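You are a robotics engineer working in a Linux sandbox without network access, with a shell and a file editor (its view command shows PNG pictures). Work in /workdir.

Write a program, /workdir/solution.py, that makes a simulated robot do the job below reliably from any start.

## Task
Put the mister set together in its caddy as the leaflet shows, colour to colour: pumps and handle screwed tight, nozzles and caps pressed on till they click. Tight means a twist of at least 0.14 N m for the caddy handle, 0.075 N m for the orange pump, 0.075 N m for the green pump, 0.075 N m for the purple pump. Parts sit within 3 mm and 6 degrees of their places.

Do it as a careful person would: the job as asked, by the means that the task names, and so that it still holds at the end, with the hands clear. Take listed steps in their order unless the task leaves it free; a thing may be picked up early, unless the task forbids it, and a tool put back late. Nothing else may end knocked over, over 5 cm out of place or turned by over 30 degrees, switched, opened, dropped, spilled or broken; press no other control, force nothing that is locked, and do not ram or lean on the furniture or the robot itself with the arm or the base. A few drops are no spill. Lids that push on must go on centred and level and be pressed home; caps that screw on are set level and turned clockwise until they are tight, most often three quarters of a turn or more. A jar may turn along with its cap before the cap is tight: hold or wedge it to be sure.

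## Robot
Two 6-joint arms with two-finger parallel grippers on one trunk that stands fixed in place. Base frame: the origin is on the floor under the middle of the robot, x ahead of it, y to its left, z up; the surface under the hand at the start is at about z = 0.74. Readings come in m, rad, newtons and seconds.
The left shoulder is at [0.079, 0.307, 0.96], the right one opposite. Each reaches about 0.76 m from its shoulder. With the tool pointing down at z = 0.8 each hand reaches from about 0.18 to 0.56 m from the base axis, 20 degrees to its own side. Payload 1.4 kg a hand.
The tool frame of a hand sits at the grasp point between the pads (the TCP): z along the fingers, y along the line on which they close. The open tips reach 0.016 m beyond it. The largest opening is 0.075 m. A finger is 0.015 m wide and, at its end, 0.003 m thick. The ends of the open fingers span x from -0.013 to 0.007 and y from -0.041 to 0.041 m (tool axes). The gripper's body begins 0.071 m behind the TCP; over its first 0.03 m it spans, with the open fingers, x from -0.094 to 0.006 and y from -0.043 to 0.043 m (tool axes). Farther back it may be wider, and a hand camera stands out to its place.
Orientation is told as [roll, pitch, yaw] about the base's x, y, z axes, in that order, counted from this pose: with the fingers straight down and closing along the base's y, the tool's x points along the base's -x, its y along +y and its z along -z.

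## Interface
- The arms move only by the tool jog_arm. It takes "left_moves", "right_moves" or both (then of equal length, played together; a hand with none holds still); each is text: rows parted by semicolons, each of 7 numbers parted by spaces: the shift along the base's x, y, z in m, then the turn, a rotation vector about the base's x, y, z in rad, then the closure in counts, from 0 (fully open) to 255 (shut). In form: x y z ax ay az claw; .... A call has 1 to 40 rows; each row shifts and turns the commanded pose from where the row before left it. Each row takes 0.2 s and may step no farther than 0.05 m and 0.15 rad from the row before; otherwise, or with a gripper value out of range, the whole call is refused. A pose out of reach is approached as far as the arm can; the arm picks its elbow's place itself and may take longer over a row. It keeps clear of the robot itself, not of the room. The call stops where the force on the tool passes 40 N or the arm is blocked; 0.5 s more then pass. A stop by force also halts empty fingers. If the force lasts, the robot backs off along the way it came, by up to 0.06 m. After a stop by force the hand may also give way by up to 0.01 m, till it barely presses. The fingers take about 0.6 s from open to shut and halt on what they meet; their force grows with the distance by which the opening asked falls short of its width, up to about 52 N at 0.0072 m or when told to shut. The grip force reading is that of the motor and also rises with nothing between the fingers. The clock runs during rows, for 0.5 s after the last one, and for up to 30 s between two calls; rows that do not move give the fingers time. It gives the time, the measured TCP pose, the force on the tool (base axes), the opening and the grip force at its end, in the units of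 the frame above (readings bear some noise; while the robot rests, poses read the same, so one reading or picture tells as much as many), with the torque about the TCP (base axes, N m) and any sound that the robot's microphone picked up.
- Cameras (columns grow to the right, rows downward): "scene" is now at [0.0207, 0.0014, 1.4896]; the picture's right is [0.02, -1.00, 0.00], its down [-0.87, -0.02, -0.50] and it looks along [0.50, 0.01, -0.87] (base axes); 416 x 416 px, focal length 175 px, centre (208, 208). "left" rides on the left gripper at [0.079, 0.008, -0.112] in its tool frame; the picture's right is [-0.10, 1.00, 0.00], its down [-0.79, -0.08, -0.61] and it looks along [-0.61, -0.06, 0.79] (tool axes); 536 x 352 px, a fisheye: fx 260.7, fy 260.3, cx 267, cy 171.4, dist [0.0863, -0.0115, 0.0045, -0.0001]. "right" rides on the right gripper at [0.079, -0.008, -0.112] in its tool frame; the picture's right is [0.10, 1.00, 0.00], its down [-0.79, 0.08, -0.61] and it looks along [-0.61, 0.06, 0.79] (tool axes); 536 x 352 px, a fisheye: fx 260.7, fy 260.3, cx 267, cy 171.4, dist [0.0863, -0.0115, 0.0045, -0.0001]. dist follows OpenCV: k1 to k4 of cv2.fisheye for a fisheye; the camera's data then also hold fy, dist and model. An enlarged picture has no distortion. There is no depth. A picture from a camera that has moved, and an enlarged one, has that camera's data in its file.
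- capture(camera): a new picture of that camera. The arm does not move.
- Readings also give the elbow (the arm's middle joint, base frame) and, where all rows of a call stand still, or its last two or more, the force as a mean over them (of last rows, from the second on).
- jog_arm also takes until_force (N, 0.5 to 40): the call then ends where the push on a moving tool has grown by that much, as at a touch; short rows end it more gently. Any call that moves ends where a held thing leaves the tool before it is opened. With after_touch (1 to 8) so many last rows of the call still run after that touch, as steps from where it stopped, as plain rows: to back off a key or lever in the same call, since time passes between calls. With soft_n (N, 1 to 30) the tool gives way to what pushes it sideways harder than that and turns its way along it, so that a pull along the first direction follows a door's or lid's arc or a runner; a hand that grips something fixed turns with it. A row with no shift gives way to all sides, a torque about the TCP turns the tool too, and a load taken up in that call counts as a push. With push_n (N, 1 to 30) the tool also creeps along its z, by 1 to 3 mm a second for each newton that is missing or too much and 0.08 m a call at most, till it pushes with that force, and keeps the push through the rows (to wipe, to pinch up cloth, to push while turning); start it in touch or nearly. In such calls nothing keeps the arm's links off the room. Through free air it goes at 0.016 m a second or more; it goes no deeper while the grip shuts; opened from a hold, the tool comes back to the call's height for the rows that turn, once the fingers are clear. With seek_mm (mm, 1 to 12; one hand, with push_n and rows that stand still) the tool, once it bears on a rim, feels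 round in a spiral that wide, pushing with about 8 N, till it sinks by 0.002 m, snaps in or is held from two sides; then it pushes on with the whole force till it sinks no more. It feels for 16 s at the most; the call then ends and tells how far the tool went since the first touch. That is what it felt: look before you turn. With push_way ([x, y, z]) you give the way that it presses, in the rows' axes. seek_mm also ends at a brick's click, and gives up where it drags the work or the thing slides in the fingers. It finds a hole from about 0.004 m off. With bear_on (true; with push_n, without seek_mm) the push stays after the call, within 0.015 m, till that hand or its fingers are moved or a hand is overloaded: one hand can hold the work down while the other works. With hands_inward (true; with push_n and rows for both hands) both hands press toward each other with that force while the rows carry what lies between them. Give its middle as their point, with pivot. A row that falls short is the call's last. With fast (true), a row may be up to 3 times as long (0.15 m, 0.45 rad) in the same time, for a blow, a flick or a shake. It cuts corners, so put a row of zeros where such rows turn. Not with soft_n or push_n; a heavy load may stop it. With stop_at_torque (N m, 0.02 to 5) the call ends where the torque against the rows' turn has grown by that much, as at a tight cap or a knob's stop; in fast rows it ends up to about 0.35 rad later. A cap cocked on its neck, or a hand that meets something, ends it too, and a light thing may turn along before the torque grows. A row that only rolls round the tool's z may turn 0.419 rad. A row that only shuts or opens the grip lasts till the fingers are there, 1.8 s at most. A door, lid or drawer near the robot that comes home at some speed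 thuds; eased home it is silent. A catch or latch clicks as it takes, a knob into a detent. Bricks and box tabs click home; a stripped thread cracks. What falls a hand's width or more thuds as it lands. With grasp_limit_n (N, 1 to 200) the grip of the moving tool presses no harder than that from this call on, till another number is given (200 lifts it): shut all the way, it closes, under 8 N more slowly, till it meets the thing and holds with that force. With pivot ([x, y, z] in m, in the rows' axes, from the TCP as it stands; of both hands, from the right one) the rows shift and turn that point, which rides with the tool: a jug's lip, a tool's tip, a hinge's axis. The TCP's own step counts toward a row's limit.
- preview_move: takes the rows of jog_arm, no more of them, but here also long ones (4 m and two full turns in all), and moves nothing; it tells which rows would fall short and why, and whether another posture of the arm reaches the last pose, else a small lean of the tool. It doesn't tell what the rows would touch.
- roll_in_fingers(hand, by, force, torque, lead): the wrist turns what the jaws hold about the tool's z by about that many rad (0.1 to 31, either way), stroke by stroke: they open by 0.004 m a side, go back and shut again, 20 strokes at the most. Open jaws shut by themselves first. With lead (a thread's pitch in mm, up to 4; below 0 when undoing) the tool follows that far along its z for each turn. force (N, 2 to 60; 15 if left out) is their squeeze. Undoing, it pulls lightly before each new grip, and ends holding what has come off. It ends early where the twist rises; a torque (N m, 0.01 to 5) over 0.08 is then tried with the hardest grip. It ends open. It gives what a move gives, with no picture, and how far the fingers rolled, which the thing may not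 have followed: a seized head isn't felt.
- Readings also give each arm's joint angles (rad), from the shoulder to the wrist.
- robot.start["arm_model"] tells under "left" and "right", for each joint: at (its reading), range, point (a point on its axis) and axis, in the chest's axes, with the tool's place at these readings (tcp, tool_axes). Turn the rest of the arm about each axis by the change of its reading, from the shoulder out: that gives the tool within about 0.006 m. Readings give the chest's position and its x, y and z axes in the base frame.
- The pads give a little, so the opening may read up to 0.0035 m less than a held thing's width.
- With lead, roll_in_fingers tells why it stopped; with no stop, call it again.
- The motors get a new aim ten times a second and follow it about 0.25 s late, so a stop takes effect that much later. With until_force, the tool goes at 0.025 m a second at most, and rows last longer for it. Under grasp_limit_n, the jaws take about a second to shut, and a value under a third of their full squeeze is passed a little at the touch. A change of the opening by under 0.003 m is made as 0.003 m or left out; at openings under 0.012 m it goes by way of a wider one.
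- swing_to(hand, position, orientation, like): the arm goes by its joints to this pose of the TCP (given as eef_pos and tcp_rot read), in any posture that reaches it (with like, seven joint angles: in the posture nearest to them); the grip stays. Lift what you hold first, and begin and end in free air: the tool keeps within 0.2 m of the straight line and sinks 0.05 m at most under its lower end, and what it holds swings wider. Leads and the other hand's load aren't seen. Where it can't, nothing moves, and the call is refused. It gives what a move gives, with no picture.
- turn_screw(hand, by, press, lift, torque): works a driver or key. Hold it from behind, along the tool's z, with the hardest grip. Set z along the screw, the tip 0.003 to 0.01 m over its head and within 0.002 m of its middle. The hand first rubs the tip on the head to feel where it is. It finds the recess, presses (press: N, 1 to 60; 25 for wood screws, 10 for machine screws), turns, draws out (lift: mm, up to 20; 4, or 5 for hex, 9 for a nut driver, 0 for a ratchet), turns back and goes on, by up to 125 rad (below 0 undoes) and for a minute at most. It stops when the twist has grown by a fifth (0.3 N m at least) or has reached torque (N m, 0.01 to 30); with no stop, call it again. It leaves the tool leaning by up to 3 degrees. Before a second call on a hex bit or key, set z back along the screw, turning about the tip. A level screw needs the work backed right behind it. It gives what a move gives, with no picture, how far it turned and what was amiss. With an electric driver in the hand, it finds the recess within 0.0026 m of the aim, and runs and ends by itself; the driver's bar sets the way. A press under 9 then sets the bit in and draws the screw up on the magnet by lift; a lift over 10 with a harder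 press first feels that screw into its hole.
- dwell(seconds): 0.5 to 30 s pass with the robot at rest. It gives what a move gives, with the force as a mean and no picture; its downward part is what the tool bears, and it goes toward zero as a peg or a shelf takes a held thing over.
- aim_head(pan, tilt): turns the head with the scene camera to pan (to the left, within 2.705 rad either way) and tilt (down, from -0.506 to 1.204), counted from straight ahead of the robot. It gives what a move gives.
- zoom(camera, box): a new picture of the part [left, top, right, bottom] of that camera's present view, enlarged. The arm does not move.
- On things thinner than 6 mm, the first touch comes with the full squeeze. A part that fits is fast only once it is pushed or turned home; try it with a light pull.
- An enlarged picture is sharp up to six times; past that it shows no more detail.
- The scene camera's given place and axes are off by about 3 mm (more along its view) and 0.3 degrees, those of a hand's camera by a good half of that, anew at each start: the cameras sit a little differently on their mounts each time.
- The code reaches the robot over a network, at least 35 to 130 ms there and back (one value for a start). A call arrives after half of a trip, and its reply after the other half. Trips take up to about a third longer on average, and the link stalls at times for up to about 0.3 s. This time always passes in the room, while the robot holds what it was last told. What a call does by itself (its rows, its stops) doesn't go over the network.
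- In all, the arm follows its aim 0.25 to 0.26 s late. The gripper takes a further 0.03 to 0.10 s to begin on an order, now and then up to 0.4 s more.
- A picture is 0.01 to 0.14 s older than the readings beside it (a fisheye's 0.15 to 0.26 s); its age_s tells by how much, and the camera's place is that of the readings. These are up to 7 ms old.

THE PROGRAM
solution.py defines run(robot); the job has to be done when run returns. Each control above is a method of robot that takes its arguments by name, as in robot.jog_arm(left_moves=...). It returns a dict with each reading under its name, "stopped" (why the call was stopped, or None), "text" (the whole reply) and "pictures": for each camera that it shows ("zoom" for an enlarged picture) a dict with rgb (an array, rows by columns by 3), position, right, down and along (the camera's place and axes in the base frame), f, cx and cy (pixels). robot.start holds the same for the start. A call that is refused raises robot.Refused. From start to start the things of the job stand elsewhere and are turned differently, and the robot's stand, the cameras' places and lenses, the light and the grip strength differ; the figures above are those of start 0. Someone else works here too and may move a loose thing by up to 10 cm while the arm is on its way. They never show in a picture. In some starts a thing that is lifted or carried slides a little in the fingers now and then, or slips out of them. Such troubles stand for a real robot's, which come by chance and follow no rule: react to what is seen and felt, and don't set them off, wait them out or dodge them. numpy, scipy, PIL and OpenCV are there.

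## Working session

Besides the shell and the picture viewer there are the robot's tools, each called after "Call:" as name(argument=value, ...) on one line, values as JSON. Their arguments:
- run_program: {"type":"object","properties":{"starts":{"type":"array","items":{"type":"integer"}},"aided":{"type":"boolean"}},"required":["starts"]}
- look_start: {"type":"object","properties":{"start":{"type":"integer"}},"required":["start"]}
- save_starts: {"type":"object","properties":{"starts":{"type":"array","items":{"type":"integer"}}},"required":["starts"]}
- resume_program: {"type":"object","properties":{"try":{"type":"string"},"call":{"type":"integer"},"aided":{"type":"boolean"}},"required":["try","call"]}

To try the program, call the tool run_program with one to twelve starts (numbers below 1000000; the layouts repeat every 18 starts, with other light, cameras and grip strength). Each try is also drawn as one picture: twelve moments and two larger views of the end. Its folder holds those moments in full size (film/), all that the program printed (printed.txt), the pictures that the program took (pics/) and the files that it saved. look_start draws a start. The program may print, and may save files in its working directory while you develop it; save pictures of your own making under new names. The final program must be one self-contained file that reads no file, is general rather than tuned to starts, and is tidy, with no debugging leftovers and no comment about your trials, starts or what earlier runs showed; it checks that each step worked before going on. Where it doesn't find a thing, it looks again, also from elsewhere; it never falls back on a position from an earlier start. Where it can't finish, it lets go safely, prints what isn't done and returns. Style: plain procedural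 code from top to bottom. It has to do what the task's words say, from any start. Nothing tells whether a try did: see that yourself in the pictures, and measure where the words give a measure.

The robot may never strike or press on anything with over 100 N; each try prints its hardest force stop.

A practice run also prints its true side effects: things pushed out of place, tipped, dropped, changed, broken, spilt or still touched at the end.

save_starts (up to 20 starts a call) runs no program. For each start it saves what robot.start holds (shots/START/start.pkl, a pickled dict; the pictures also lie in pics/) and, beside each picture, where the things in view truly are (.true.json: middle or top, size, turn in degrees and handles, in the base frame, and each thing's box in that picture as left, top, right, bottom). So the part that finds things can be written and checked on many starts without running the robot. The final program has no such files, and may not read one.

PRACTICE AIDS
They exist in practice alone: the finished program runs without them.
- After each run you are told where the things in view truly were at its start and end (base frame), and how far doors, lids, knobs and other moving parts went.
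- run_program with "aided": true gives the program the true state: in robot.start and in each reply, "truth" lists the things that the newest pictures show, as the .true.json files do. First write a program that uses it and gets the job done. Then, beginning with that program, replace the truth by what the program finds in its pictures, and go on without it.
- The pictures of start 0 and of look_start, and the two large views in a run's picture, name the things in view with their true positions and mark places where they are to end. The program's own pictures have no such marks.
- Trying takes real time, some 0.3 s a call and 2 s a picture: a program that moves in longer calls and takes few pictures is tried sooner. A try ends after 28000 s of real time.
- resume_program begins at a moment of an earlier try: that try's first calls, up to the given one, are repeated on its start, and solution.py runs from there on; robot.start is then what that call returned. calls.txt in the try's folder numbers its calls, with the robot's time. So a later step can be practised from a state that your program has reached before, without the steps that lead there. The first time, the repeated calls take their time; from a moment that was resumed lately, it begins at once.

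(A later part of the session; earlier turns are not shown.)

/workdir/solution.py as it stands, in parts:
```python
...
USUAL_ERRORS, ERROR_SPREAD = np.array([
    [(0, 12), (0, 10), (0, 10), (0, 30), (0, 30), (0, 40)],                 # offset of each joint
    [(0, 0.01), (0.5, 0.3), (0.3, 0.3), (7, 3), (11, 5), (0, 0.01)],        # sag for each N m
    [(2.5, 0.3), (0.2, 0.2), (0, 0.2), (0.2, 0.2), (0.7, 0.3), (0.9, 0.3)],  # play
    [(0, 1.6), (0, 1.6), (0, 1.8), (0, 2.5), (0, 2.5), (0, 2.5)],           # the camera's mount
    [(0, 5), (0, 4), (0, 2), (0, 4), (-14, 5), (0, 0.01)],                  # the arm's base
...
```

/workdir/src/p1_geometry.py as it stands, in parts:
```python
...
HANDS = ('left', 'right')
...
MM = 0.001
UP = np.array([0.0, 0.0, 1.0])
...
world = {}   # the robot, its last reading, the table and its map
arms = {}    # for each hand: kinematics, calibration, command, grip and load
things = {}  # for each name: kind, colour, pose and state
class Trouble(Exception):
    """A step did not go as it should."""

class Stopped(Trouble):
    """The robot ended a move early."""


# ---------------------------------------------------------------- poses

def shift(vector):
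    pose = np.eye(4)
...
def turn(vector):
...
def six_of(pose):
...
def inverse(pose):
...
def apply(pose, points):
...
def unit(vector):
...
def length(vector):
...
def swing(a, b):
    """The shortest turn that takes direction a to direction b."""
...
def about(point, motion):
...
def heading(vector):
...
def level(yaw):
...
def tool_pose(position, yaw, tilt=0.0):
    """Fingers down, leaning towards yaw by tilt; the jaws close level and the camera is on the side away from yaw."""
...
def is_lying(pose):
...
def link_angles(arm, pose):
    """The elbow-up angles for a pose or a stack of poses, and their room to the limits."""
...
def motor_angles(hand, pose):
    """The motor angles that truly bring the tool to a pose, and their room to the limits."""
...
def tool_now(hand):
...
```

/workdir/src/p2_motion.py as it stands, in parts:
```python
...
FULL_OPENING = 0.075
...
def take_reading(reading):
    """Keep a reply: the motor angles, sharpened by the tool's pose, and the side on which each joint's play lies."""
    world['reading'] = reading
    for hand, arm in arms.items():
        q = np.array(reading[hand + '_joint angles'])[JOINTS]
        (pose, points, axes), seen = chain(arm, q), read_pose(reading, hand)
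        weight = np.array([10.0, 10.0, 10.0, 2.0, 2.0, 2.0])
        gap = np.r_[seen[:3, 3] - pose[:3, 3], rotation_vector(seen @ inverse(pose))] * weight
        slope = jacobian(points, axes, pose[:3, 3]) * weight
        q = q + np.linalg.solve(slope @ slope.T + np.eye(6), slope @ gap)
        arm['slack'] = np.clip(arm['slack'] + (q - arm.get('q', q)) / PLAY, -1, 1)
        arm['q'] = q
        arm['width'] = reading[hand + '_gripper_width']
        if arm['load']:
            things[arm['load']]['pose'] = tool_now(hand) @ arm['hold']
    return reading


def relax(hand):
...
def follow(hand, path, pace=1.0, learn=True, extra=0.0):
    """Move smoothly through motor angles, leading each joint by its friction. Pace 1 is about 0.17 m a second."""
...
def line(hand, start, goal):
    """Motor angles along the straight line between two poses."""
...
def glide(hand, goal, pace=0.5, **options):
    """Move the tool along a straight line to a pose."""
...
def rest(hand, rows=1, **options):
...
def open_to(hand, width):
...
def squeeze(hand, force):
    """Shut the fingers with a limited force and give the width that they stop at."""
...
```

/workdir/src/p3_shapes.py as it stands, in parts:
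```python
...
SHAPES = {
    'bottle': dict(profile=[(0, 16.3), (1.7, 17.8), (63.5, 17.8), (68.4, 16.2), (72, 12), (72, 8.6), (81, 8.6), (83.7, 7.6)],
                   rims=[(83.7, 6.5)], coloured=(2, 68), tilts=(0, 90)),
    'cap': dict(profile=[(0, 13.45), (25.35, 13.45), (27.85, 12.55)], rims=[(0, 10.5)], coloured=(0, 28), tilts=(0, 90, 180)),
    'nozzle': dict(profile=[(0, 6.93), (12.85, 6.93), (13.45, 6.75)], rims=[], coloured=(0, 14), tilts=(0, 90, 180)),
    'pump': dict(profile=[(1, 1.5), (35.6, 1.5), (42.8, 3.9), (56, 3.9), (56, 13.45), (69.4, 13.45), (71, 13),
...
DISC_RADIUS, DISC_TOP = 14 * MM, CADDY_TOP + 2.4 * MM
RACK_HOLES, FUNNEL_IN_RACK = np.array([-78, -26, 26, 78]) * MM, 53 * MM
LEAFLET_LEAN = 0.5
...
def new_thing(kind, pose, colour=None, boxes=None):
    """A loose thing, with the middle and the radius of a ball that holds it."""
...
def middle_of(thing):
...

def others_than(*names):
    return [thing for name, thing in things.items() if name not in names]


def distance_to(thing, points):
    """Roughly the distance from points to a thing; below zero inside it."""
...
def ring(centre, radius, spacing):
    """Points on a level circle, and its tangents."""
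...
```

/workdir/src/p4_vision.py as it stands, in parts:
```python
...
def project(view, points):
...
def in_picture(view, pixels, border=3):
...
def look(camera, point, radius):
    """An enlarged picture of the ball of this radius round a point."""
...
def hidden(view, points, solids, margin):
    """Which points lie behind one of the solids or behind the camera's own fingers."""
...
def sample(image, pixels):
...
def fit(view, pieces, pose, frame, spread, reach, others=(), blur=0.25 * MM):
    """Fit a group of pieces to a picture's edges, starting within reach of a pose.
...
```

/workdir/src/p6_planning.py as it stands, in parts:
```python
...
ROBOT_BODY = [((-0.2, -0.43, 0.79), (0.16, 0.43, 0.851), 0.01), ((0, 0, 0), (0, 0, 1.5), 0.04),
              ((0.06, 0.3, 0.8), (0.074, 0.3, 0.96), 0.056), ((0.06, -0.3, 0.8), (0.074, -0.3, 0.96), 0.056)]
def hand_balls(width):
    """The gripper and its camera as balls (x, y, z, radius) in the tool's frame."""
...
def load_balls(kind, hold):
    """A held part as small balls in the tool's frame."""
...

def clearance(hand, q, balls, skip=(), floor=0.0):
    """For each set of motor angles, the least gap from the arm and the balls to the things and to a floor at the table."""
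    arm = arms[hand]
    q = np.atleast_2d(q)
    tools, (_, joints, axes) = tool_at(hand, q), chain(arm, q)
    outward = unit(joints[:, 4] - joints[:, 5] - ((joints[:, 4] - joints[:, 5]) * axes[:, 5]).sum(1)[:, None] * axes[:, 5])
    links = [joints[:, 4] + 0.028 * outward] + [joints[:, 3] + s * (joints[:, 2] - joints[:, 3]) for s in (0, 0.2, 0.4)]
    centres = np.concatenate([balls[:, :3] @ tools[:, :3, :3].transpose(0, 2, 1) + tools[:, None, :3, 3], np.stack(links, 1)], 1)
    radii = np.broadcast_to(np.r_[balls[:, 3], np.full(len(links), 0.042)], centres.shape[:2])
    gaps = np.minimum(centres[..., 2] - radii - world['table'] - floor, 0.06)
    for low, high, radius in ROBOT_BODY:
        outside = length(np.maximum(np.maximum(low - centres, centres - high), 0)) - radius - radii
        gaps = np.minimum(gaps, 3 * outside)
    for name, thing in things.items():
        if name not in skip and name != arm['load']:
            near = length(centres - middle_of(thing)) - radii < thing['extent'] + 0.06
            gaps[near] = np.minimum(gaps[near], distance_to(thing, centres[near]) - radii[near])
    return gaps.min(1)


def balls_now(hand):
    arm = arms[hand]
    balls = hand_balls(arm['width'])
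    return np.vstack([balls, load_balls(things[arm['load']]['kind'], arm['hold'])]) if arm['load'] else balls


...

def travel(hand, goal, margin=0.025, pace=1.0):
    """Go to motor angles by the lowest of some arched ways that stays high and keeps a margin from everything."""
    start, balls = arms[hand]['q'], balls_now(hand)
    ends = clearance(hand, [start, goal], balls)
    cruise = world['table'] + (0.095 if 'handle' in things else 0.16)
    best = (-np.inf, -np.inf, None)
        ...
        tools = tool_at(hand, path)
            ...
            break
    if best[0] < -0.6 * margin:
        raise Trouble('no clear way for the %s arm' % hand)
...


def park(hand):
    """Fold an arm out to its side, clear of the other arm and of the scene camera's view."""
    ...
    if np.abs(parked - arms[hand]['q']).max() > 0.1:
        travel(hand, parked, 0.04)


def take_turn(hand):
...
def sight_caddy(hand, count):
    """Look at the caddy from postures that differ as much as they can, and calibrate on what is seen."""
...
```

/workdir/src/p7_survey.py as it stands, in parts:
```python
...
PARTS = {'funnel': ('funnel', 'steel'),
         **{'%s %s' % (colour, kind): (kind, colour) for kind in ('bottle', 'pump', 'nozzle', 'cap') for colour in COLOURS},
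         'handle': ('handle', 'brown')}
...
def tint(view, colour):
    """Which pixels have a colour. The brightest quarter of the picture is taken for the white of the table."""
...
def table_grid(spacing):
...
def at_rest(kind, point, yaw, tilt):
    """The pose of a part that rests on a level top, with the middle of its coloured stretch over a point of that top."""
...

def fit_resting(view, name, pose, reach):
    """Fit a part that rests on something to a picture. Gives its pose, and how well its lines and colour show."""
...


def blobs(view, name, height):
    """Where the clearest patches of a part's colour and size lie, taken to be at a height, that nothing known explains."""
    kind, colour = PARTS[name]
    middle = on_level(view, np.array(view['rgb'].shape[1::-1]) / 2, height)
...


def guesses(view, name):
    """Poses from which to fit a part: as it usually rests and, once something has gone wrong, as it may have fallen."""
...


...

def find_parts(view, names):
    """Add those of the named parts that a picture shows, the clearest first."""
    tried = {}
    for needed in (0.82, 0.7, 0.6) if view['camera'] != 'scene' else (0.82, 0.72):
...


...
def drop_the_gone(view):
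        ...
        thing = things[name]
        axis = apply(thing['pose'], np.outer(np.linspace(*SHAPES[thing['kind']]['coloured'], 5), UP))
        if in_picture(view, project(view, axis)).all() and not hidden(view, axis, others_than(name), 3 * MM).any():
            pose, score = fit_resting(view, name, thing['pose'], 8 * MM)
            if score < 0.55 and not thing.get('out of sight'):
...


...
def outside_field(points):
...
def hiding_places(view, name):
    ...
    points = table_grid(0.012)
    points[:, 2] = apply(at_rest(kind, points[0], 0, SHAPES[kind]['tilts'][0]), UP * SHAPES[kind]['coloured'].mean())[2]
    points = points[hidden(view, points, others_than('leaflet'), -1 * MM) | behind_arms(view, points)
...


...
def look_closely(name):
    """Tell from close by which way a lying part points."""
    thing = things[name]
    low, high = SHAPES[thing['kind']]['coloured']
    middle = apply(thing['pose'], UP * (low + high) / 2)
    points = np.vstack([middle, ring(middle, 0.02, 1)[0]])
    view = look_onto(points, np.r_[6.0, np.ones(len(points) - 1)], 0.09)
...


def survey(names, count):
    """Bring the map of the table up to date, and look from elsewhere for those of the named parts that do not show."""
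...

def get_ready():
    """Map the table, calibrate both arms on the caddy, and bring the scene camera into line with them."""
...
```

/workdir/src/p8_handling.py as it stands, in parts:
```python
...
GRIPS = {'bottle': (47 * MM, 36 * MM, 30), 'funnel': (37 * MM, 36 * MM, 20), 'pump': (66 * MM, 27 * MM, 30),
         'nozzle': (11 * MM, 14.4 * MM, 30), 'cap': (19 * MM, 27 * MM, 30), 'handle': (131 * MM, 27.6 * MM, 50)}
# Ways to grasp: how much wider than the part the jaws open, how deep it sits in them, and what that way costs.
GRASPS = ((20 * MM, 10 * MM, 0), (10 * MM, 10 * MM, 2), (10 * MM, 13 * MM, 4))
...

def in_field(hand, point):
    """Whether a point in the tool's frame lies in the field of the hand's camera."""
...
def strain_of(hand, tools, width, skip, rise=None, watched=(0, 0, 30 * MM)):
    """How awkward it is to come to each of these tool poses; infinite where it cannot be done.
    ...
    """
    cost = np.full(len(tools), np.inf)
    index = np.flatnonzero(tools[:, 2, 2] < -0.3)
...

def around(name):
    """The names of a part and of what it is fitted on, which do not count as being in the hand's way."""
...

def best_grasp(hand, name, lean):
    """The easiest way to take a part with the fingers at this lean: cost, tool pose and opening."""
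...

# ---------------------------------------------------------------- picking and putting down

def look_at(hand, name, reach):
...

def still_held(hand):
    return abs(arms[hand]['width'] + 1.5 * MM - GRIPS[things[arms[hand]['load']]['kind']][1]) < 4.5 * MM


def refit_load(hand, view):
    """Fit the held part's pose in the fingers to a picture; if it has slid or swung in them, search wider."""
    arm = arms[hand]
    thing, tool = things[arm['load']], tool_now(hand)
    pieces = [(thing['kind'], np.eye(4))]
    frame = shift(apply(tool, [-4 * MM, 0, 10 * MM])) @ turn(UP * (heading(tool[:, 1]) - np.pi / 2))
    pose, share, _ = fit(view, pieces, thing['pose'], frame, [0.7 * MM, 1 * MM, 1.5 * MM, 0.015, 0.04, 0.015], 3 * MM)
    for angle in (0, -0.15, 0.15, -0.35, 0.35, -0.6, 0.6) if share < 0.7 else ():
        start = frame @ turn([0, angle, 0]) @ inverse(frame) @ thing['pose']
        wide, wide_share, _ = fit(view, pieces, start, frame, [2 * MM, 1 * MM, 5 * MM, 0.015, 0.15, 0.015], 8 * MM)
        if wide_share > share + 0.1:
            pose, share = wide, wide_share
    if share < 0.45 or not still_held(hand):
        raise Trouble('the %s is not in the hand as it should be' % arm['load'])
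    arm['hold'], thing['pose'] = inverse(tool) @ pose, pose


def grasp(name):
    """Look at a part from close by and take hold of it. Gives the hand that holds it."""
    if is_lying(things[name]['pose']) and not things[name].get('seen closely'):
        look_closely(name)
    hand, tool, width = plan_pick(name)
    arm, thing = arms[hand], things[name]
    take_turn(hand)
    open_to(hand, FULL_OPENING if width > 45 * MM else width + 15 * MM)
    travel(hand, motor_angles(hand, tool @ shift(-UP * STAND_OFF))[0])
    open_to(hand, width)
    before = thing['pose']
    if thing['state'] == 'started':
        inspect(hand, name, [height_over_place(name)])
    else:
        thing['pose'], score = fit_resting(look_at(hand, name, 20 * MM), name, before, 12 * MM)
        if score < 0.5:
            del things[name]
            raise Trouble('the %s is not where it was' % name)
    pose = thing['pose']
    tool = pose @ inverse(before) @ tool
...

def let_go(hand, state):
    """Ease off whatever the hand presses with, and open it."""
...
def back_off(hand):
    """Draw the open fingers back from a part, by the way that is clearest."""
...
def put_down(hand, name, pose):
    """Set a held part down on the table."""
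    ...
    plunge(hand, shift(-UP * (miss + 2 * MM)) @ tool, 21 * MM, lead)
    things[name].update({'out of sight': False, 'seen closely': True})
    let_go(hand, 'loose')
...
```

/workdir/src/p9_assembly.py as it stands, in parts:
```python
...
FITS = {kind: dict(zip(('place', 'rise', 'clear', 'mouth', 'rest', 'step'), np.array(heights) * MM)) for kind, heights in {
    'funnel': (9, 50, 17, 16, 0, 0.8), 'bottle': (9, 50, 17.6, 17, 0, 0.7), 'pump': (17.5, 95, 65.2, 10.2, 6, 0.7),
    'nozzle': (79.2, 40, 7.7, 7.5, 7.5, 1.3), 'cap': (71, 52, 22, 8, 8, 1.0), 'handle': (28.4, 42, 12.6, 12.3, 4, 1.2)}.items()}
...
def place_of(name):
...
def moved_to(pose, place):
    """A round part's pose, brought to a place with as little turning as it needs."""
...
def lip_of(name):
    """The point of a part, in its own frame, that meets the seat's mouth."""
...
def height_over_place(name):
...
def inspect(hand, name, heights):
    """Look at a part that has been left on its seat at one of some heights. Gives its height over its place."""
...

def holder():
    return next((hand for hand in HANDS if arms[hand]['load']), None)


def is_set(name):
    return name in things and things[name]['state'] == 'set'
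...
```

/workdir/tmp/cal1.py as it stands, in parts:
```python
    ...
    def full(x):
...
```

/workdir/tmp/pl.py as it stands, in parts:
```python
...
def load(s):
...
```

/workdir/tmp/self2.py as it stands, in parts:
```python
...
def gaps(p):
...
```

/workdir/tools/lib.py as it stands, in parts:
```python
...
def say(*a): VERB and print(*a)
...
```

```bash
cd /workdir && python3 - <<'EOF'
def sub(s, old, new, count=1):
    assert s.count(old) >= 1, old
    return s.replace(old, new) if count == 0 else s.replace(old, new, count)
def cut(s, a, b, new):
    i = s.index(a); j = s.index(b, i + 1) if b else len(s)
    return s[:i] + new + s[j:]

# ---- p1
p='src/p1_geometry.py'; s=open(p).read()
s=sub(s,'''class Stopped(Trouble):
    """The robot ended a move early."""
''','''class Stopped(Trouble):
    """The robot ended a move early."""


class Cramped(Trouble):
    """There is no room for a hand near a point."""
''')
open(p,'w').write(s)

# ---- p2
p='src/p2_motion.py'; s=open(p).read()
s=sub(s,'''        if arm['load']:
            things[arm['load']]['pose'] = tool_now(hand) @ arm['hold']
''','''        if arm['load']:
            things[arm['load']]['pose'] = tool_now(hand) @ arm['hold']
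            arm['lost'] |= 'left the tool' in reading['text']
            arm['snapped'] |= 'snap' in reading['text'] or 'click' in reading['text']
''')
open(p,'w').write(s)

# ---- p3
p='src/p3_shapes.py'; s=open(p).read()
s=sub(s,"RACK_HOLES, FUNNEL_IN_RACK = np.array([-78, -26, 26, 78]) * MM, 53 * MM","RACK_PLATE, RACK_HOLES, FUNNEL_IN_RACK = 8 * MM, np.array([-78, -26, 26, 78]) * MM, 53 * MM")
s=sub(s,'''def others_than(''','''def coloured_axis(kind, pose, count=1):
    """Points along the axis of a part's coloured stretch."""
    return apply(pose, np.outer(np.linspace(*SHAPES[kind]['coloured'], 2 * count + 1)[1::2], UP))


def others_than(''')
open(p,'w').write(s)

# ---- p6
p='src/p6_planning.py'; s=open(p).read()
s=cut(s,"    gaps = np.minimum(centres[..., 2] - radii","\n\ndef balls_now",'''    gaps = np.minimum(centres[..., 2] - radii - world['table'] - floor, 0.06)
    for low, high, radius in ROBOT_BODY:
        near = centres[..., 0] - radii < high[0] + radius + 0.02
        outside = length(np.maximum(np.maximum(low - centres[near], centres[near] - high), 0)) - radius - radii[near]
        gaps[near] = np.minimum(gaps[near], 3 * outside)
    span = (length(centres - tools[:, None, :3, 3]) + radii).max(1)
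    for name, thing in things.items():
        if name not in skip and name != arm['load']:
            reach = thing['extent'] + reach_out
            near = np.zeros(gaps.shape, bool)
            some = length(tools[:, :3, 3] - middle_of(thing)) < span + reach
            near[some] = length(centres[some] - middle_of(thing)) - radii[some] < reach
            gaps[near] = np.minimum(gaps[near], distance_to(thing, centres[near]) - radii[near])
    return gaps.min(1)
''')
s=sub(s,'''def clearance(hand, q, balls, skip=(), floor=0.0):
    """For each set of motor angles, the least gap from the arm and the balls to the things and to a floor at the table."""
''','''def clearance(hand, q, balls, skip=(), floor=0.0, reach_out=0.06):
    """For each set of motor angles, the least gap from the arm and the balls to the things and to a floor at the table.

    Gaps wider than reach_out do not matter.
    """
''').replace("- world['table'] - floor, 0.06)","- world['table'] - floor, reach_out)")
s=sub(s,'''def travel(hand, goal, margin=0.025, pace=1.0):''','''def travel(hand, goal, margin=0.025, pace=1.0, anyway=False):''')
s=sub(s,"if best[0] < -0.6 * margin:","if best[0] < -0.6 * margin and not anyway:")
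s=sub(s,"travel(hand, parked, 0.04)","travel(hand, parked, 0.04, anyway=True)")
open(p,'w').write(s)

# ---- p7
p='src/p7_survey.py'; s=open(p).read()
s=cut(s,"def fit_resting(","\n\ndef blobs",'''def fit_resting(view, name, pose, reach, doubt):
    """Fit a resting part to a picture, within reach of a pose that is off by about doubt.

    Gives how well its lines and its colour show, and its pose.
    """
    kind, colour = PARTS[name]
    frame = shift(coloured_axis(kind, pose)[0]) @ turn(UP * heading(pose[:, 2]))
    spread = [doubt, doubt] + ([1.3 * MM, 0, 0.03, 30 * doubt] if is_lying(pose) else [1 * MM, 0.003, 0.003, 0])
    pose, share, _ = fit(view, [(kind, np.eye(4))], pose, frame, spread, reach, others_than(name))
    axis, radius = coloured_axis(kind, pose, 7), SHAPES[kind]['radius']
    coloured = 0.0
    for part in (0.6, 0.9):
        inner = (axis[1:-1, None] + ring(0, part * radius, 1)[0] @ pose[:3, :3].T).reshape(-1, 3)
        inner = inner[in_picture(view, project(view, inner)) & ~hidden(view, inner, others_than(name), MM)]
        if len(inner) >= 10:
            tinted = sample(tint(view, colour), project(view, inner)[None]).mean()
            coloured = max(coloured, min(1.0, tinted / 0.6) * min(1.0, 0.7 + len(inner) / 150))
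    across = unit(np.cross(pose[:3, 2], view['eye'] - frame[:3, 3])) * (radius + 4 * MM)
    spills = sample(tint(view, colour), project(view, axis + np.array([across, -across])[:, None])).mean() * (kind != 'funnel')
    return share * coloured * (1 - 0.5 * spills), pose
''')
s=cut(s,"def guesses(","\n\ndef find_parts",'''def foothold(view, point):
    """The point of the table, or of the rack's plate, under a part that would be at a point if it rested on the table."""
    foot = np.r_[point[:2], world['table']]
    lifted = foot + (view['eye'] - point) * RACK_PLATE / (view['eye'] - point)[2]
    return lifted if 'rack' in things and distance_to(things['rack'], lifted - UP * RACK_PLATE / 2) < 0 else foot


def guesses(view, name):
    """Poses from which to fit a part: as it usually rests and, once something has gone wrong, as it may have fallen."""
    kind = PARTS[name][0]
    poses = []
    if kind == 'funnel' and 'rack' in things:
        poses = [things['rack']['pose'] @ shift([0, y, FUNNEL_IN_RACK]) for y in RACK_HOLES]
    for tilt in SHAPES[kind]['tilts'][:None if world['upset'] else 1 - bool(poses)]:
        for point in blobs(view, name, coloured_axis(kind, at_rest(kind, UP * world['table'], 0, tilt))[0, 2]):
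            poses += [at_rest(kind, foothold(view, point), yaw, tilt) for yaw in (np.arange(0, 6.28, 0.35) if np.sin(tilt) > 0.5 else [0])]
    return poses


def find_part(view, name, poses):
    """Of some rough poses, the one from which a part best fits a picture without standing in something else."""
    kind = PARTS[name][0]
    reach, best = 0.8 * SHAPES[kind]['radius'], (0.0, None)
    for _ in range(2):
        for pose in poses:
            score, pose = fit_resting(view, name, pose, reach, reach)
            if score > best[0] and all(distance_to(other, coloured_axis(kind, pose, 3)).min() > 2 * MM for other in others_than(name)):
                best = (score, pose)
        if best[0] < 0.35 or not is_lying(best[1]):
            break
        poses = [about(coloured_axis(kind, best[1])[0], turn(UP * yaw)) @ best[1] @ shift(UP * along * reach)
                 for yaw in (-0.1, 0, 0.1) for along in (-0.7, 0, 0.7)]
    return best


def refit_resting(view, name):
    """Fit a part on the map to a picture, or find it nearby; forget it if it does not show."""
    thing = things[name]
    score, pose = fit_resting(view, name, thing['pose'], 6 * MM, 2.5 * MM)
    if score < 0.7 or length(coloured_axis(thing['kind'], pose - thing['pose'])[0]) > 5 * MM:
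        score, pose = max((score - 0.05, pose), find_part(view, name, [pose] + guesses(view, name)), key=lambda found: found[0])
    if score < 0.45:
        del things[name]
        raise Trouble('the %s is not where it was' % name)
    thing['pose'] = pose
''')
s=sub(s,"""        axis = apply(thing['pose'], np.outer(np.linspace(*SHAPES[thing['kind']]['coloured'], 5), UP))
""","""        axis = coloured_axis(thing['kind'], thing['pose'], 5)
""")
s=sub(s,"pose, score = fit_resting(view, name, thing['pose'], 8 * MM)","score, pose = fit_resting(view, name, thing['pose'], 8 * MM, 8 * MM)")
s=sub(s,"points[:, 2] = apply(at_rest(kind, points[0], 0, SHAPES[kind]['tilts'][0]), UP * SHAPES[kind]['coloured'].mean())[2]",
        "points[:, 2] = coloured_axis(kind, at_rest(kind, points[0], 0, SHAPES[kind]['tilts'][0]))[0, 2]")
s=sub(s,"""    low, high = SHAPES[thing['kind']]['coloured']
    middle = apply(thing['pose'], UP * (low + high) / 2)
""","""    middle = coloured_axis(thing['kind'], thing['pose'])[0]
""")
s=cut(s,"def get_ready(",None,'''def scene_caddy(near):
    """The caddy's pose as the scene camera sees it near a pose."""
    pose, share, _ = fit(look('scene', near[:3, 3], 0.15), [('caddy', np.eye(4))], near, near, [0.02, 0.02, 0, 0, 0, 0.1], 0.02,
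                         others_than('caddy'))
    if share < 0.6:
        raise Trouble('the caddy has moved')
    return pose


def get_ready():
    """Map the table, calibrate both arms on the caddy, and bring the scene camera into line with them."""
    world.update({'sightings': [], 'scene fix': np.eye(4), 'table': 0.74})
    world.pop('feet', None)
    things.clear()
    for arm in arms.values():
        arm['errors'] = USUAL_ERRORS.copy()
    survey([], 0)
    seen = scene_caddy(things['caddy']['pose'])
    for hand in HANDS:
        sight_caddy(hand, 8)
    park(HANDS[-1])
    if length(six_of(inverse(seen) @ scene_caddy(seen)) * [1, 1, 1, 0, 0, 0.1]) > 1.5 * MM:
        raise Trouble('the caddy has moved')
    world['scene fix'] = things['caddy']['pose'] @ inverse(seen)
    for thing in others_than('caddy'):
        thing['pose'] = world['scene fix'] @ thing['pose']
    survey(PARTS, 3)


''')
open(p,'w').write(s)

# ---- p8
p='src/p8_handling.py'; s=open(p).read()
s=cut(s,"# Ways to grasp:","def in_field",'''# Other heights and widths at which a part that is hard to get at can be taken, to be put down in a better place.
SPARE_GRIPS = {'pump': [(10 * MM, 3 * MM), (24 * MM, 3 * MM)], 'handle': [(65 * MM, 8 * MM)], 'bottle': [(20 * MM, 36 * MM)]}
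# Ways to grasp: how much wider than the part the jaws open, how far out it sits in them, and what that way costs.
GRASPS = ((20 * MM, 10 * MM, 0), (10 * MM, 10 * MM, 2), (10 * MM, 13 * MM, 4))
PADS = np.array([-4, 0, 10]) * MM
STAND_OFF = 50 * MM
REGRASP_COST, AWKWARD, HOPELESS = 10, 30, 300


def hold_for(kind, lean, out=PADS[2], height=None):
    """A part's pose in the tool's frame, with its axis crossing the pads and the fingers leaning against it."""
    if height is None:
        upside_down = abs(lean) > 1.7 and kind in ('cap', 'nozzle')
        height = SHAPES[kind]['height'] - GRIPS[kind][0] if upside_down else GRIPS[kind][0]
    return shift([PADS[0], 0, out]) @ inverse(tool_pose(UP * height, 0, lean))


def holds_for(kind, step, out=PADS[2], height=None, span=None):
    """The holds, by their leans in steps of degrees, in which the hand meets a part with its pads alone."""
    balls = hand_balls((span or GRIPS[kind][1]) + 5 * MM)
    holds = {lean: hold_for(kind, np.radians(lean), out, height) for lean in range(-180, 180, step)}
    return {lean: hold for lean, hold in holds.items() if (distance_to(new_thing(kind, hold), balls[:, :3]) > balls[:, 3]).all()}


def squared(hold):
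    """The same hold on a round part, with the part's y axis turned as near to the tool's as it goes."""
    return hold @ turn(UP * np.arctan2(-hold[1, 0], hold[1, 1]))


def spins_of(pose, count):
    """Equal poses of a round part, evenly turned about its axis. If it lies, the first has its y axis level."""
    first = heading(pose[2, :2]) if is_lying(pose) else 0.0
    return np.array([pose @ turn(UP * (first + 2 * np.pi * k / count)) for k in range(count)])


''')
s=cut(s,"    cost = np.full(len(tools), np.inf)","def around(",'''    cost, balls = np.full(len(tools), np.inf), hand_balls(width)
    index = np.flatnonzero((tools[:, 2, 2] < -0.3) & (link_angles(arms[hand], tools)[1] > -0.1))
    index = index[(tools[index, 2, :3] @ balls[:, :3].T - balls[:, 3]).min(1) + tools[index, 2, 3] > world['table'] + 0.5 * MM]
    if len(index):
        ways = np.array([tools[index]] * 3)
        ways[..., :3, 3] += np.array([0, 0.4, 1])[:, None, None] * (-STAND_OFF * tools[index, :3, 2] if rise is None else UP * rise)
        q, room = motor_angles(hand, ways)
        usable = room.min(0) > 0.03
        index, q, room, near = index[usable], q[:, usable], room.min(0)[usable], ways[1, usable]
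    if len(index):
        gap = clearance(hand, q.reshape(-1, 6), balls, skip, -10 * MM, 12 * MM).reshape(3, -1).min(0)
        sight = np.linspace(watched, arms[hand]['mount'][:3, 3], 16)[1:]
        sight = sight @ near[:, :3, :3].transpose(0, 2, 1) + near[:, None, :3, 3]
        blind = np.any([distance_to(thing, sight).min(1) < 2 * MM for thing in others_than(*skip)], axis=0)
        blind = blind + 3 * (not in_field(hand, watched))
        cost[index] = np.where(gap > 0.5 * MM, 3 * blind + ((12 * MM - gap) / (4 * MM)) ** 2
                               + (np.maximum(0.2 - room, 0) / 0.08) ** 2 + (np.maximum(1.25 - q[..., 2].min(0), 0) / 0.2) ** 2
                               + (1 + tools[index, 2, 2]) / 0.17 + 8 * np.abs(tools[index, 2, 1]) + 0.3 * q[0, :, 5] ** 2, np.inf)
    return cost


''')
s=cut(s,"def best_grasp(","# ---------------------------------------------------------------- picking",'''def grasps_of(name, thorough):
    """The ways to take a part, the easiest first."""
    thing = things[name]
    kind = thing['kind']
    spins = spins_of(thing['pose'], 60 if thorough else 30)
    grips = [(None, GRIPS[kind][1])] + SPARE_GRIPS.get(kind, []) * (thorough and thing['state'] == 'loose')
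    found = {}
    for (height, span), (extra, out, price) in itertools.product(grips, GRASPS):
        holds = holds_for(kind, 5 if thorough else 10, out, height, span)
        tools = spins @ inverse(np.array(list(holds.values())))[:, None]
        for hand in HANDS:
            costs = price + strain_of(hand, tools.reshape(-1, 4, 4), span + extra, around(name)).reshape(len(holds), -1)
            for lean, row, cost in zip(holds, tools, costs):
                if cost.min() < found.get((hand, height, lean), {'cost': np.inf})['cost']:
                    found[hand, height, lean] = dict(cost=cost.min(), hand=hand, hold=holds[lean], tool=row[np.argmin(cost)],
                                                     span=span, opening=span + extra)
    return sorted(found.values(), key=lambda grasp: grasp['cost'])


def best_spin(hand, name, hold, count=30):
    """The easiest way to bring a part down on its seat in this hold: the cost, and the part's pose."""
    kind = things[name]['kind']
    if things[name].get('aside') or abs(apply(inverse(hold), PADS)[2] - GRIPS[kind][0]) > 20 * MM:
        return np.inf, None
    poses = spins_of(place_of(name), count)
    cost = 1.5 * strain_of(hand, poses @ inverse(hold), GRIPS[kind][1] + 8 * MM, around(name), FITS[kind]['rise'],
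                           apply(hold, lip_of(name)))
    return cost.min(), poses[np.argmin(cost)]


def resting_places(name):
    """Poses in which a part can be put down on bare table, as groups of equal spins."""
    kind = things[name]['kind']
    spots = table_grid(0.02)
    spots = spots[outside_field(spots) < -0.01]
    room = np.min([distance_to(other, spots + UP * 0.01) - 0.03 * (other['kind'] == 'caddy') for other in others_than(name)], axis=0)
    chosen = []
    for spot in spots[np.argsort(-room)][:np.sum(room > 0.03)]:
        if len(chosen) < 30 and all(length(spot - other) > 0.055 for other in chosen):
            chosen.append(spot)
    poses = [at_rest(kind, spot, yaw, tilt) for spot in chosen for tilt in SHAPES[kind]['tilts'][:1 + world['upset']]
             for yaw in (np.arange(0, 6.28, 0.42) if np.sin(tilt) > 0.5 else [0])]
    balls = load_balls(kind, np.eye(4))[:, :3]
    points = np.array([apply(pose, balls) for pose in poses]).reshape(-1, len(balls), 3)
    free = np.min([distance_to(other, points).min(1) for other in others_than(name)], axis=0) > 0.012
    return [spins_of(pose, 2 if is_lying(pose) else 20) for pose, clear in zip(poses, free) if clear]


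def resting_strain(hand, name, places, hold):
    """For each resting place, the strain of its easiest spin in this hold, and that spin."""
    width = GRIPS[things[name]['kind']][1] + GRASPS[0][0]
    cost = strain_of(hand, np.concatenate(places) @ inverse(hold), width, [name], STAND_OFF)
    groups = np.split(cost, np.cumsum([len(place) for place in places])[:-1])
    return np.array([group.min() for group in groups]), [place[np.argmin(group)] for place, group in zip(places, groups)]


def stops_for(name):
    """The places where a part may be put down on its way, and the cost of getting it from each to its seat."""
    places = resting_places(name)
    if not places:
        return None
    holds = list(itertools.product(HANDS, holds_for(things[name]['kind'], 10).values()))
    strain = np.array([resting_strain(hand, name, places, hold)[0] for hand, hold in holds])
    holding = direct = np.array([0.0 if things[name].get('aside') else best_spin(hand, name, hold)[0] for hand, hold in holds])
    for _ in range(3):
        resting = (strain + holding[:, None]).min(0) + REGRASP_COST
        holding = np.minimum(direct, (strain + resting).min(1))
    return places, np.minimum(resting, HOPELESS)


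def way_on(hand, name, hold, stops):
    """The easiest way on for a part in a hold: the cost, the part's next pose, and whether that is on its seat."""
    way = (*best_spin(hand, name, hold, 60), True)
    if stops:
        strain, poses = resting_strain(hand, name, stops[0], hold)
        k = np.argmin(strain + stops[1])
        way = min(way, (strain[k] + stops[1][k], poses[k], False), key=lambda option: option[0])
    return way


def plan_pick(name):
    """The grasp with which a part gets to its seat most easily, if need be by way of resting places."""
    least, best, stops = HOPELESS, None, None
    for thorough in (False, True):
        grasps = grasps_of(name, thorough) if least > AWKWARD else []
        for detour in (False, True):
            for option in grasps:
                if option['cost'] + detour * (REGRASP_COST + 5) < least:
                    stops = stops or detour and stops_for(name)
                    cost = option['cost'] + way_on(option['hand'], name, option['hold'], detour and stops)[0]
                    if cost < least:
                        least, best = cost, option
    if best is None:
        raise Cramped('neither hand can get the %s to its place' % name, middle_of(things[name]))
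    say(' plan', name, best['hand'], 'lean %.0f' % np.degrees(np.arctan2(best['hold'][0, 2], -best['hold'][2, 2])), 'span %.0f' % (best['span'] * 1000),
        'open %.0f' % (best['opening'] * 1000), 'grasp %.1f total %.1f' % (best['cost'], least))
    return best


def plan_put(hand, name):
    """The pose to which to take a held part, and whether that is on its seat or at a resting place."""
    way = way_on(hand, name, arms[hand]['hold'], None)
    if way[0] > REGRASP_COST + 5:
        way = way_on(hand, name, arms[hand]['hold'], stops_for(name))
    if not np.isfinite(way[0]):
        raise Trouble('the %s cannot be set down as it is held' % name)
    say(' put: cost %.1f' % way[0], 'seat' if way[2] else way[1][:3, 3] * 1000, way[1][:3, 2])
    return way[1:]


''')
s=cut(s,"def still_held(","def let_go(",'''def still_held(hand):
    arm = arms[hand]
    return not arm['lost'] and abs(arm['width'] + 1.5 * MM - arm['span']) < 4.5 * MM


def refit_load(hand, view):
    """Fit the held part's pose in the fingers to a picture; if it has slid or swung in them, search wider."""
    arm = arms[hand]
    thing, tool = things[arm['load']], tool_now(hand)
    pieces = [(thing['kind'], np.eye(4))]
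    frame = shift(apply(tool, PADS)) @ swing(level(heading(tool[:, 1])), tool[:3, 1]) @ turn(UP * (heading(tool[:, 1]) - np.pi / 2))
    pose, share, _ = fit(view, pieces, thing['pose'], frame, [0.7 * MM, 1 * MM, 1.5 * MM, 0.015, 0.025, 0.015], 3 * MM)
    for angle, slide in itertools.product((0, -0.2, 0.2, -0.45, 0.45, -0.8, 0.8, -1.2, 1.2), (0, -10 * MM)):
        if share < 0.7:
            start = frame @ shift(UP * slide) @ turn([0, angle, 0]) @ inverse(frame) @ thing['pose']
            wide, wide_share, _ = fit(view, pieces, start, frame, [1.5 * MM, 1 * MM, 6 * MM, 0.015, 0.15, 0.015], 8 * MM)
            if wide_share > share + 0.1:
                pose, share = wide, wide_share
    if share < 0.45 or not still_held(hand):
        raise Trouble('the %s is not in the hand as it should be' % arm['load'])
    arm['hold'] = squared(inverse(tool) @ pose)
    thing['pose'] = tool @ arm['hold']


def hover_at(name):
    """Bring a hand in front of a part and look at the part again. Gives the grasp, or nothing if it will no longer do."""
    if is_lying(things[name]['pose']) and not things[name].get('seen closely'):
        look_closely(name)
    plan, thing = plan_pick(name), things[name]
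    hand, before = plan['hand'], thing['pose']
    take_turn(hand)
    open_to(hand, FULL_OPENING if plan['opening'] > 45 * MM else plan['opening'] + 15 * MM)
    travel(hand, motor_angles(hand, plan['tool'] @ shift(-UP * STAND_OFF))[0])
    open_to(hand, plan['opening'])
    if thing['state'] == 'started':
        inspect(hand, name, [height_over_place(name)])
    else:
        refit_resting(look_at(hand, name, 25 * MM), name)
    tool = moved_to(before, thing['pose']) @ inverse(before) @ plan['tool']
    near = length(six_of(inverse(plan['tool']) @ tool) * [1, 1, 1, 0.05, 0.05, 0.05]) < 15 * MM
    if near and np.isfinite(strain_of(hand, tool[None], plan['opening'] - 3 * MM, around(name))[0]):
        return dict(plan, tool=tool)
    return None


def grasp(name):
    """Take hold of a part. Gives the hand that holds it."""
    plan = hover_at(name) or hover_at(name) or hover_at(name)
    if not plan:
        raise Trouble('the %s keeps moving' % name)
    hand, thing = plan['hand'], things[name]
    glide(hand, plan['tool'] @ shift(-UP * 25 * MM))
    glide(hand, plan['tool'], 0.3)
    squeeze(hand, GRIPS[thing['kind']][2])
    hold = inverse(tool_now(hand)) @ thing['pose']
    off_centre = apply(hold, apply(inverse(plan['hold']), PADS) * UP)[1]
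    arms[hand].update(load=name, hold=squared(shift([0, -off_centre, 0]) @ hold), span=plan['span'], lost=False, snapped=False)
    thing['state'] = 'held'
    if not still_held(hand):
        raise Trouble('the fingers have missed the %s' % name)
    return hand


def pick(name):
    hand = grasp(name)
    lift(hand, 40 * MM)
    refit_load(hand, look_at(hand, name, 5 * MM))
    return hand


def lift(hand, height):
    """Raise the tool, or as much of that as the arm can; first draw it out from under what is over its load."""
    tool = tool_now(hand)
    balls, skip = balls_now(hand), around(arms[hand]['load']) if arms[hand]['load'] else ()
    ways = [[unit(UP - back * tool[:3, 2]) * height * share] for share in (1, 0.6) for back in (0, 0.6, 3)]
    ways += [[UP * 8 * MM, level(yaw) * out, UP * height] for out in (0.025, 0.05) for yaw in np.arange(0, 6.28, 0.524)]
    best = (-np.inf, None)
    for steps in ways:
        corners = [tool] + [shift(offset) @ tool for offset in np.cumsum(steps, 0)]
        path, room = (np.concatenate(column) for column in zip(*(line(hand, a, b) for a, b in zip(corners, corners[1:]))))
        gap = min(clearance(hand, path, balls, skip, -10 * MM)[1:].min(), 3 * MM) + min(room.min(), 0) - (len(steps) - 1) * MM
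        best = max(best, (gap, path), key=lambda way: way[0])
    follow(hand, best[1], 0.4)
    rest(hand)


''')
s=cut(s,"    things[name].update({'out of sight': False, 'seen closely': True})",None,'''    things[name].update({'out of sight': False, 'seen closely': True, 'aside': False})
    let_go(hand, 'loose')
    things[name]['pose'] = shift((things[name]['pose'] - pose)[:3, 3] * [1, 1, 0]) @ pose
    back_off(hand)
    refit_resting(look_at(hand, name, 25 * MM), name)


def move_aside(name):
    """Put a part down where it is easy to get at and in nothing's way."""
    things[name].update(aside=True, moved=True)
    hand = holder() or pick(name)
    put_down(hand, name, plan_put(hand, name)[0])


''')
s=sub(s,"def still_held(hand):","def holder():\n    return next((hand for hand in HANDS if arms[hand]['load']), None)\n\n\ndef still_held(hand):")
open(p,'w').write(s)
EOF
cat tmp/a6.py | head -30; cat tmp/pl.py | head -20
```

```text
import sys; sys.path.insert(0,'/workdir/tools')
from lib import *
from mont import mont
ims=[]
def upto(name):
    for n in PARTS:
        if PARTS[n][0]==PARTS[name][0]: break
        things[n]=dict(things.get(n) or new_thing(PARTS[n][0],np.eye(4),PARTS[n][1]),state='set'); things[n]['pose']=place_of(n)
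for r,name in [(47,'purple cap'),(52,'orange cap'),(53,'handle'),(37,'orange bottle')]:
    load_cp('039_start%d/cp_ready.pkl'%r); upto(name); ims.append(top_view('%d %s'%(r,name)))
    print(r,name,things[name]['pose'][:3,3])
    for h in HANDS:
        print('  ',h,'grasp',' '.join('%d:%.0f'%(np.degrees(l).round(),c) for l in LEANS for c in [best_grasp(h,name,l)[0]] if np.isfinite(c)))
        print('  ',h,'seat ',' '.join('%d:%.0f'%(np.degrees(l).round(),c) for l in LEANS for c in [best_spin(h,name,hold_for(PARTS[name][0],l))[0]] if np.isfinite(c)))
mont(ims,'/workdir/tmp/m.png',2)
import sys,time; sys.path.insert(0,'/workdir/tmp')
from s1 import *
import lib
def load(s):
    d=pickle.load(open('/workdir/tmp/det%d.pkl'%s,'rb')); things.clear(); things.update(d['things']); arms.clear(); arms.update(d['arms'])
    world.clear(); world.update(table=.74,facing=d['facing'],upset=False)
    T=dict(lay.truth(s%18)); T.update(d['truth']); unk=[]
    for n,(k,c) in PARTS.items():
        t=T.get({'funnel':'refill funnel','handle':'caddy handle'}.get(n,n))
        if t is None: continue
        if n not in things or length(middle_of(things[n])-t['centre'])>.015:
            if k=='pump':
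                y=np.radians(t['yaw']+90); P=shift(t['centre'])@turn(UP*y)@turn([0,np.pi/2,0])@shift(-UP*.0435); unk.append(n)
            else: P=shift(np.array(t['centre'])-UP*t['size'][2]/2)
            things[n]=new_thing(k,P,c)
    for n in [n for n in things if 'clutter' in n]:
        if min(distance_to(things[n],middle_of(things[m])) for m in PARTS if m in things)<.02 or things[n]['extent']<.03: del things[n]
    return T,unk
if __name__=='__main__':
  for s in map(int,sys.argv[1:]):
```

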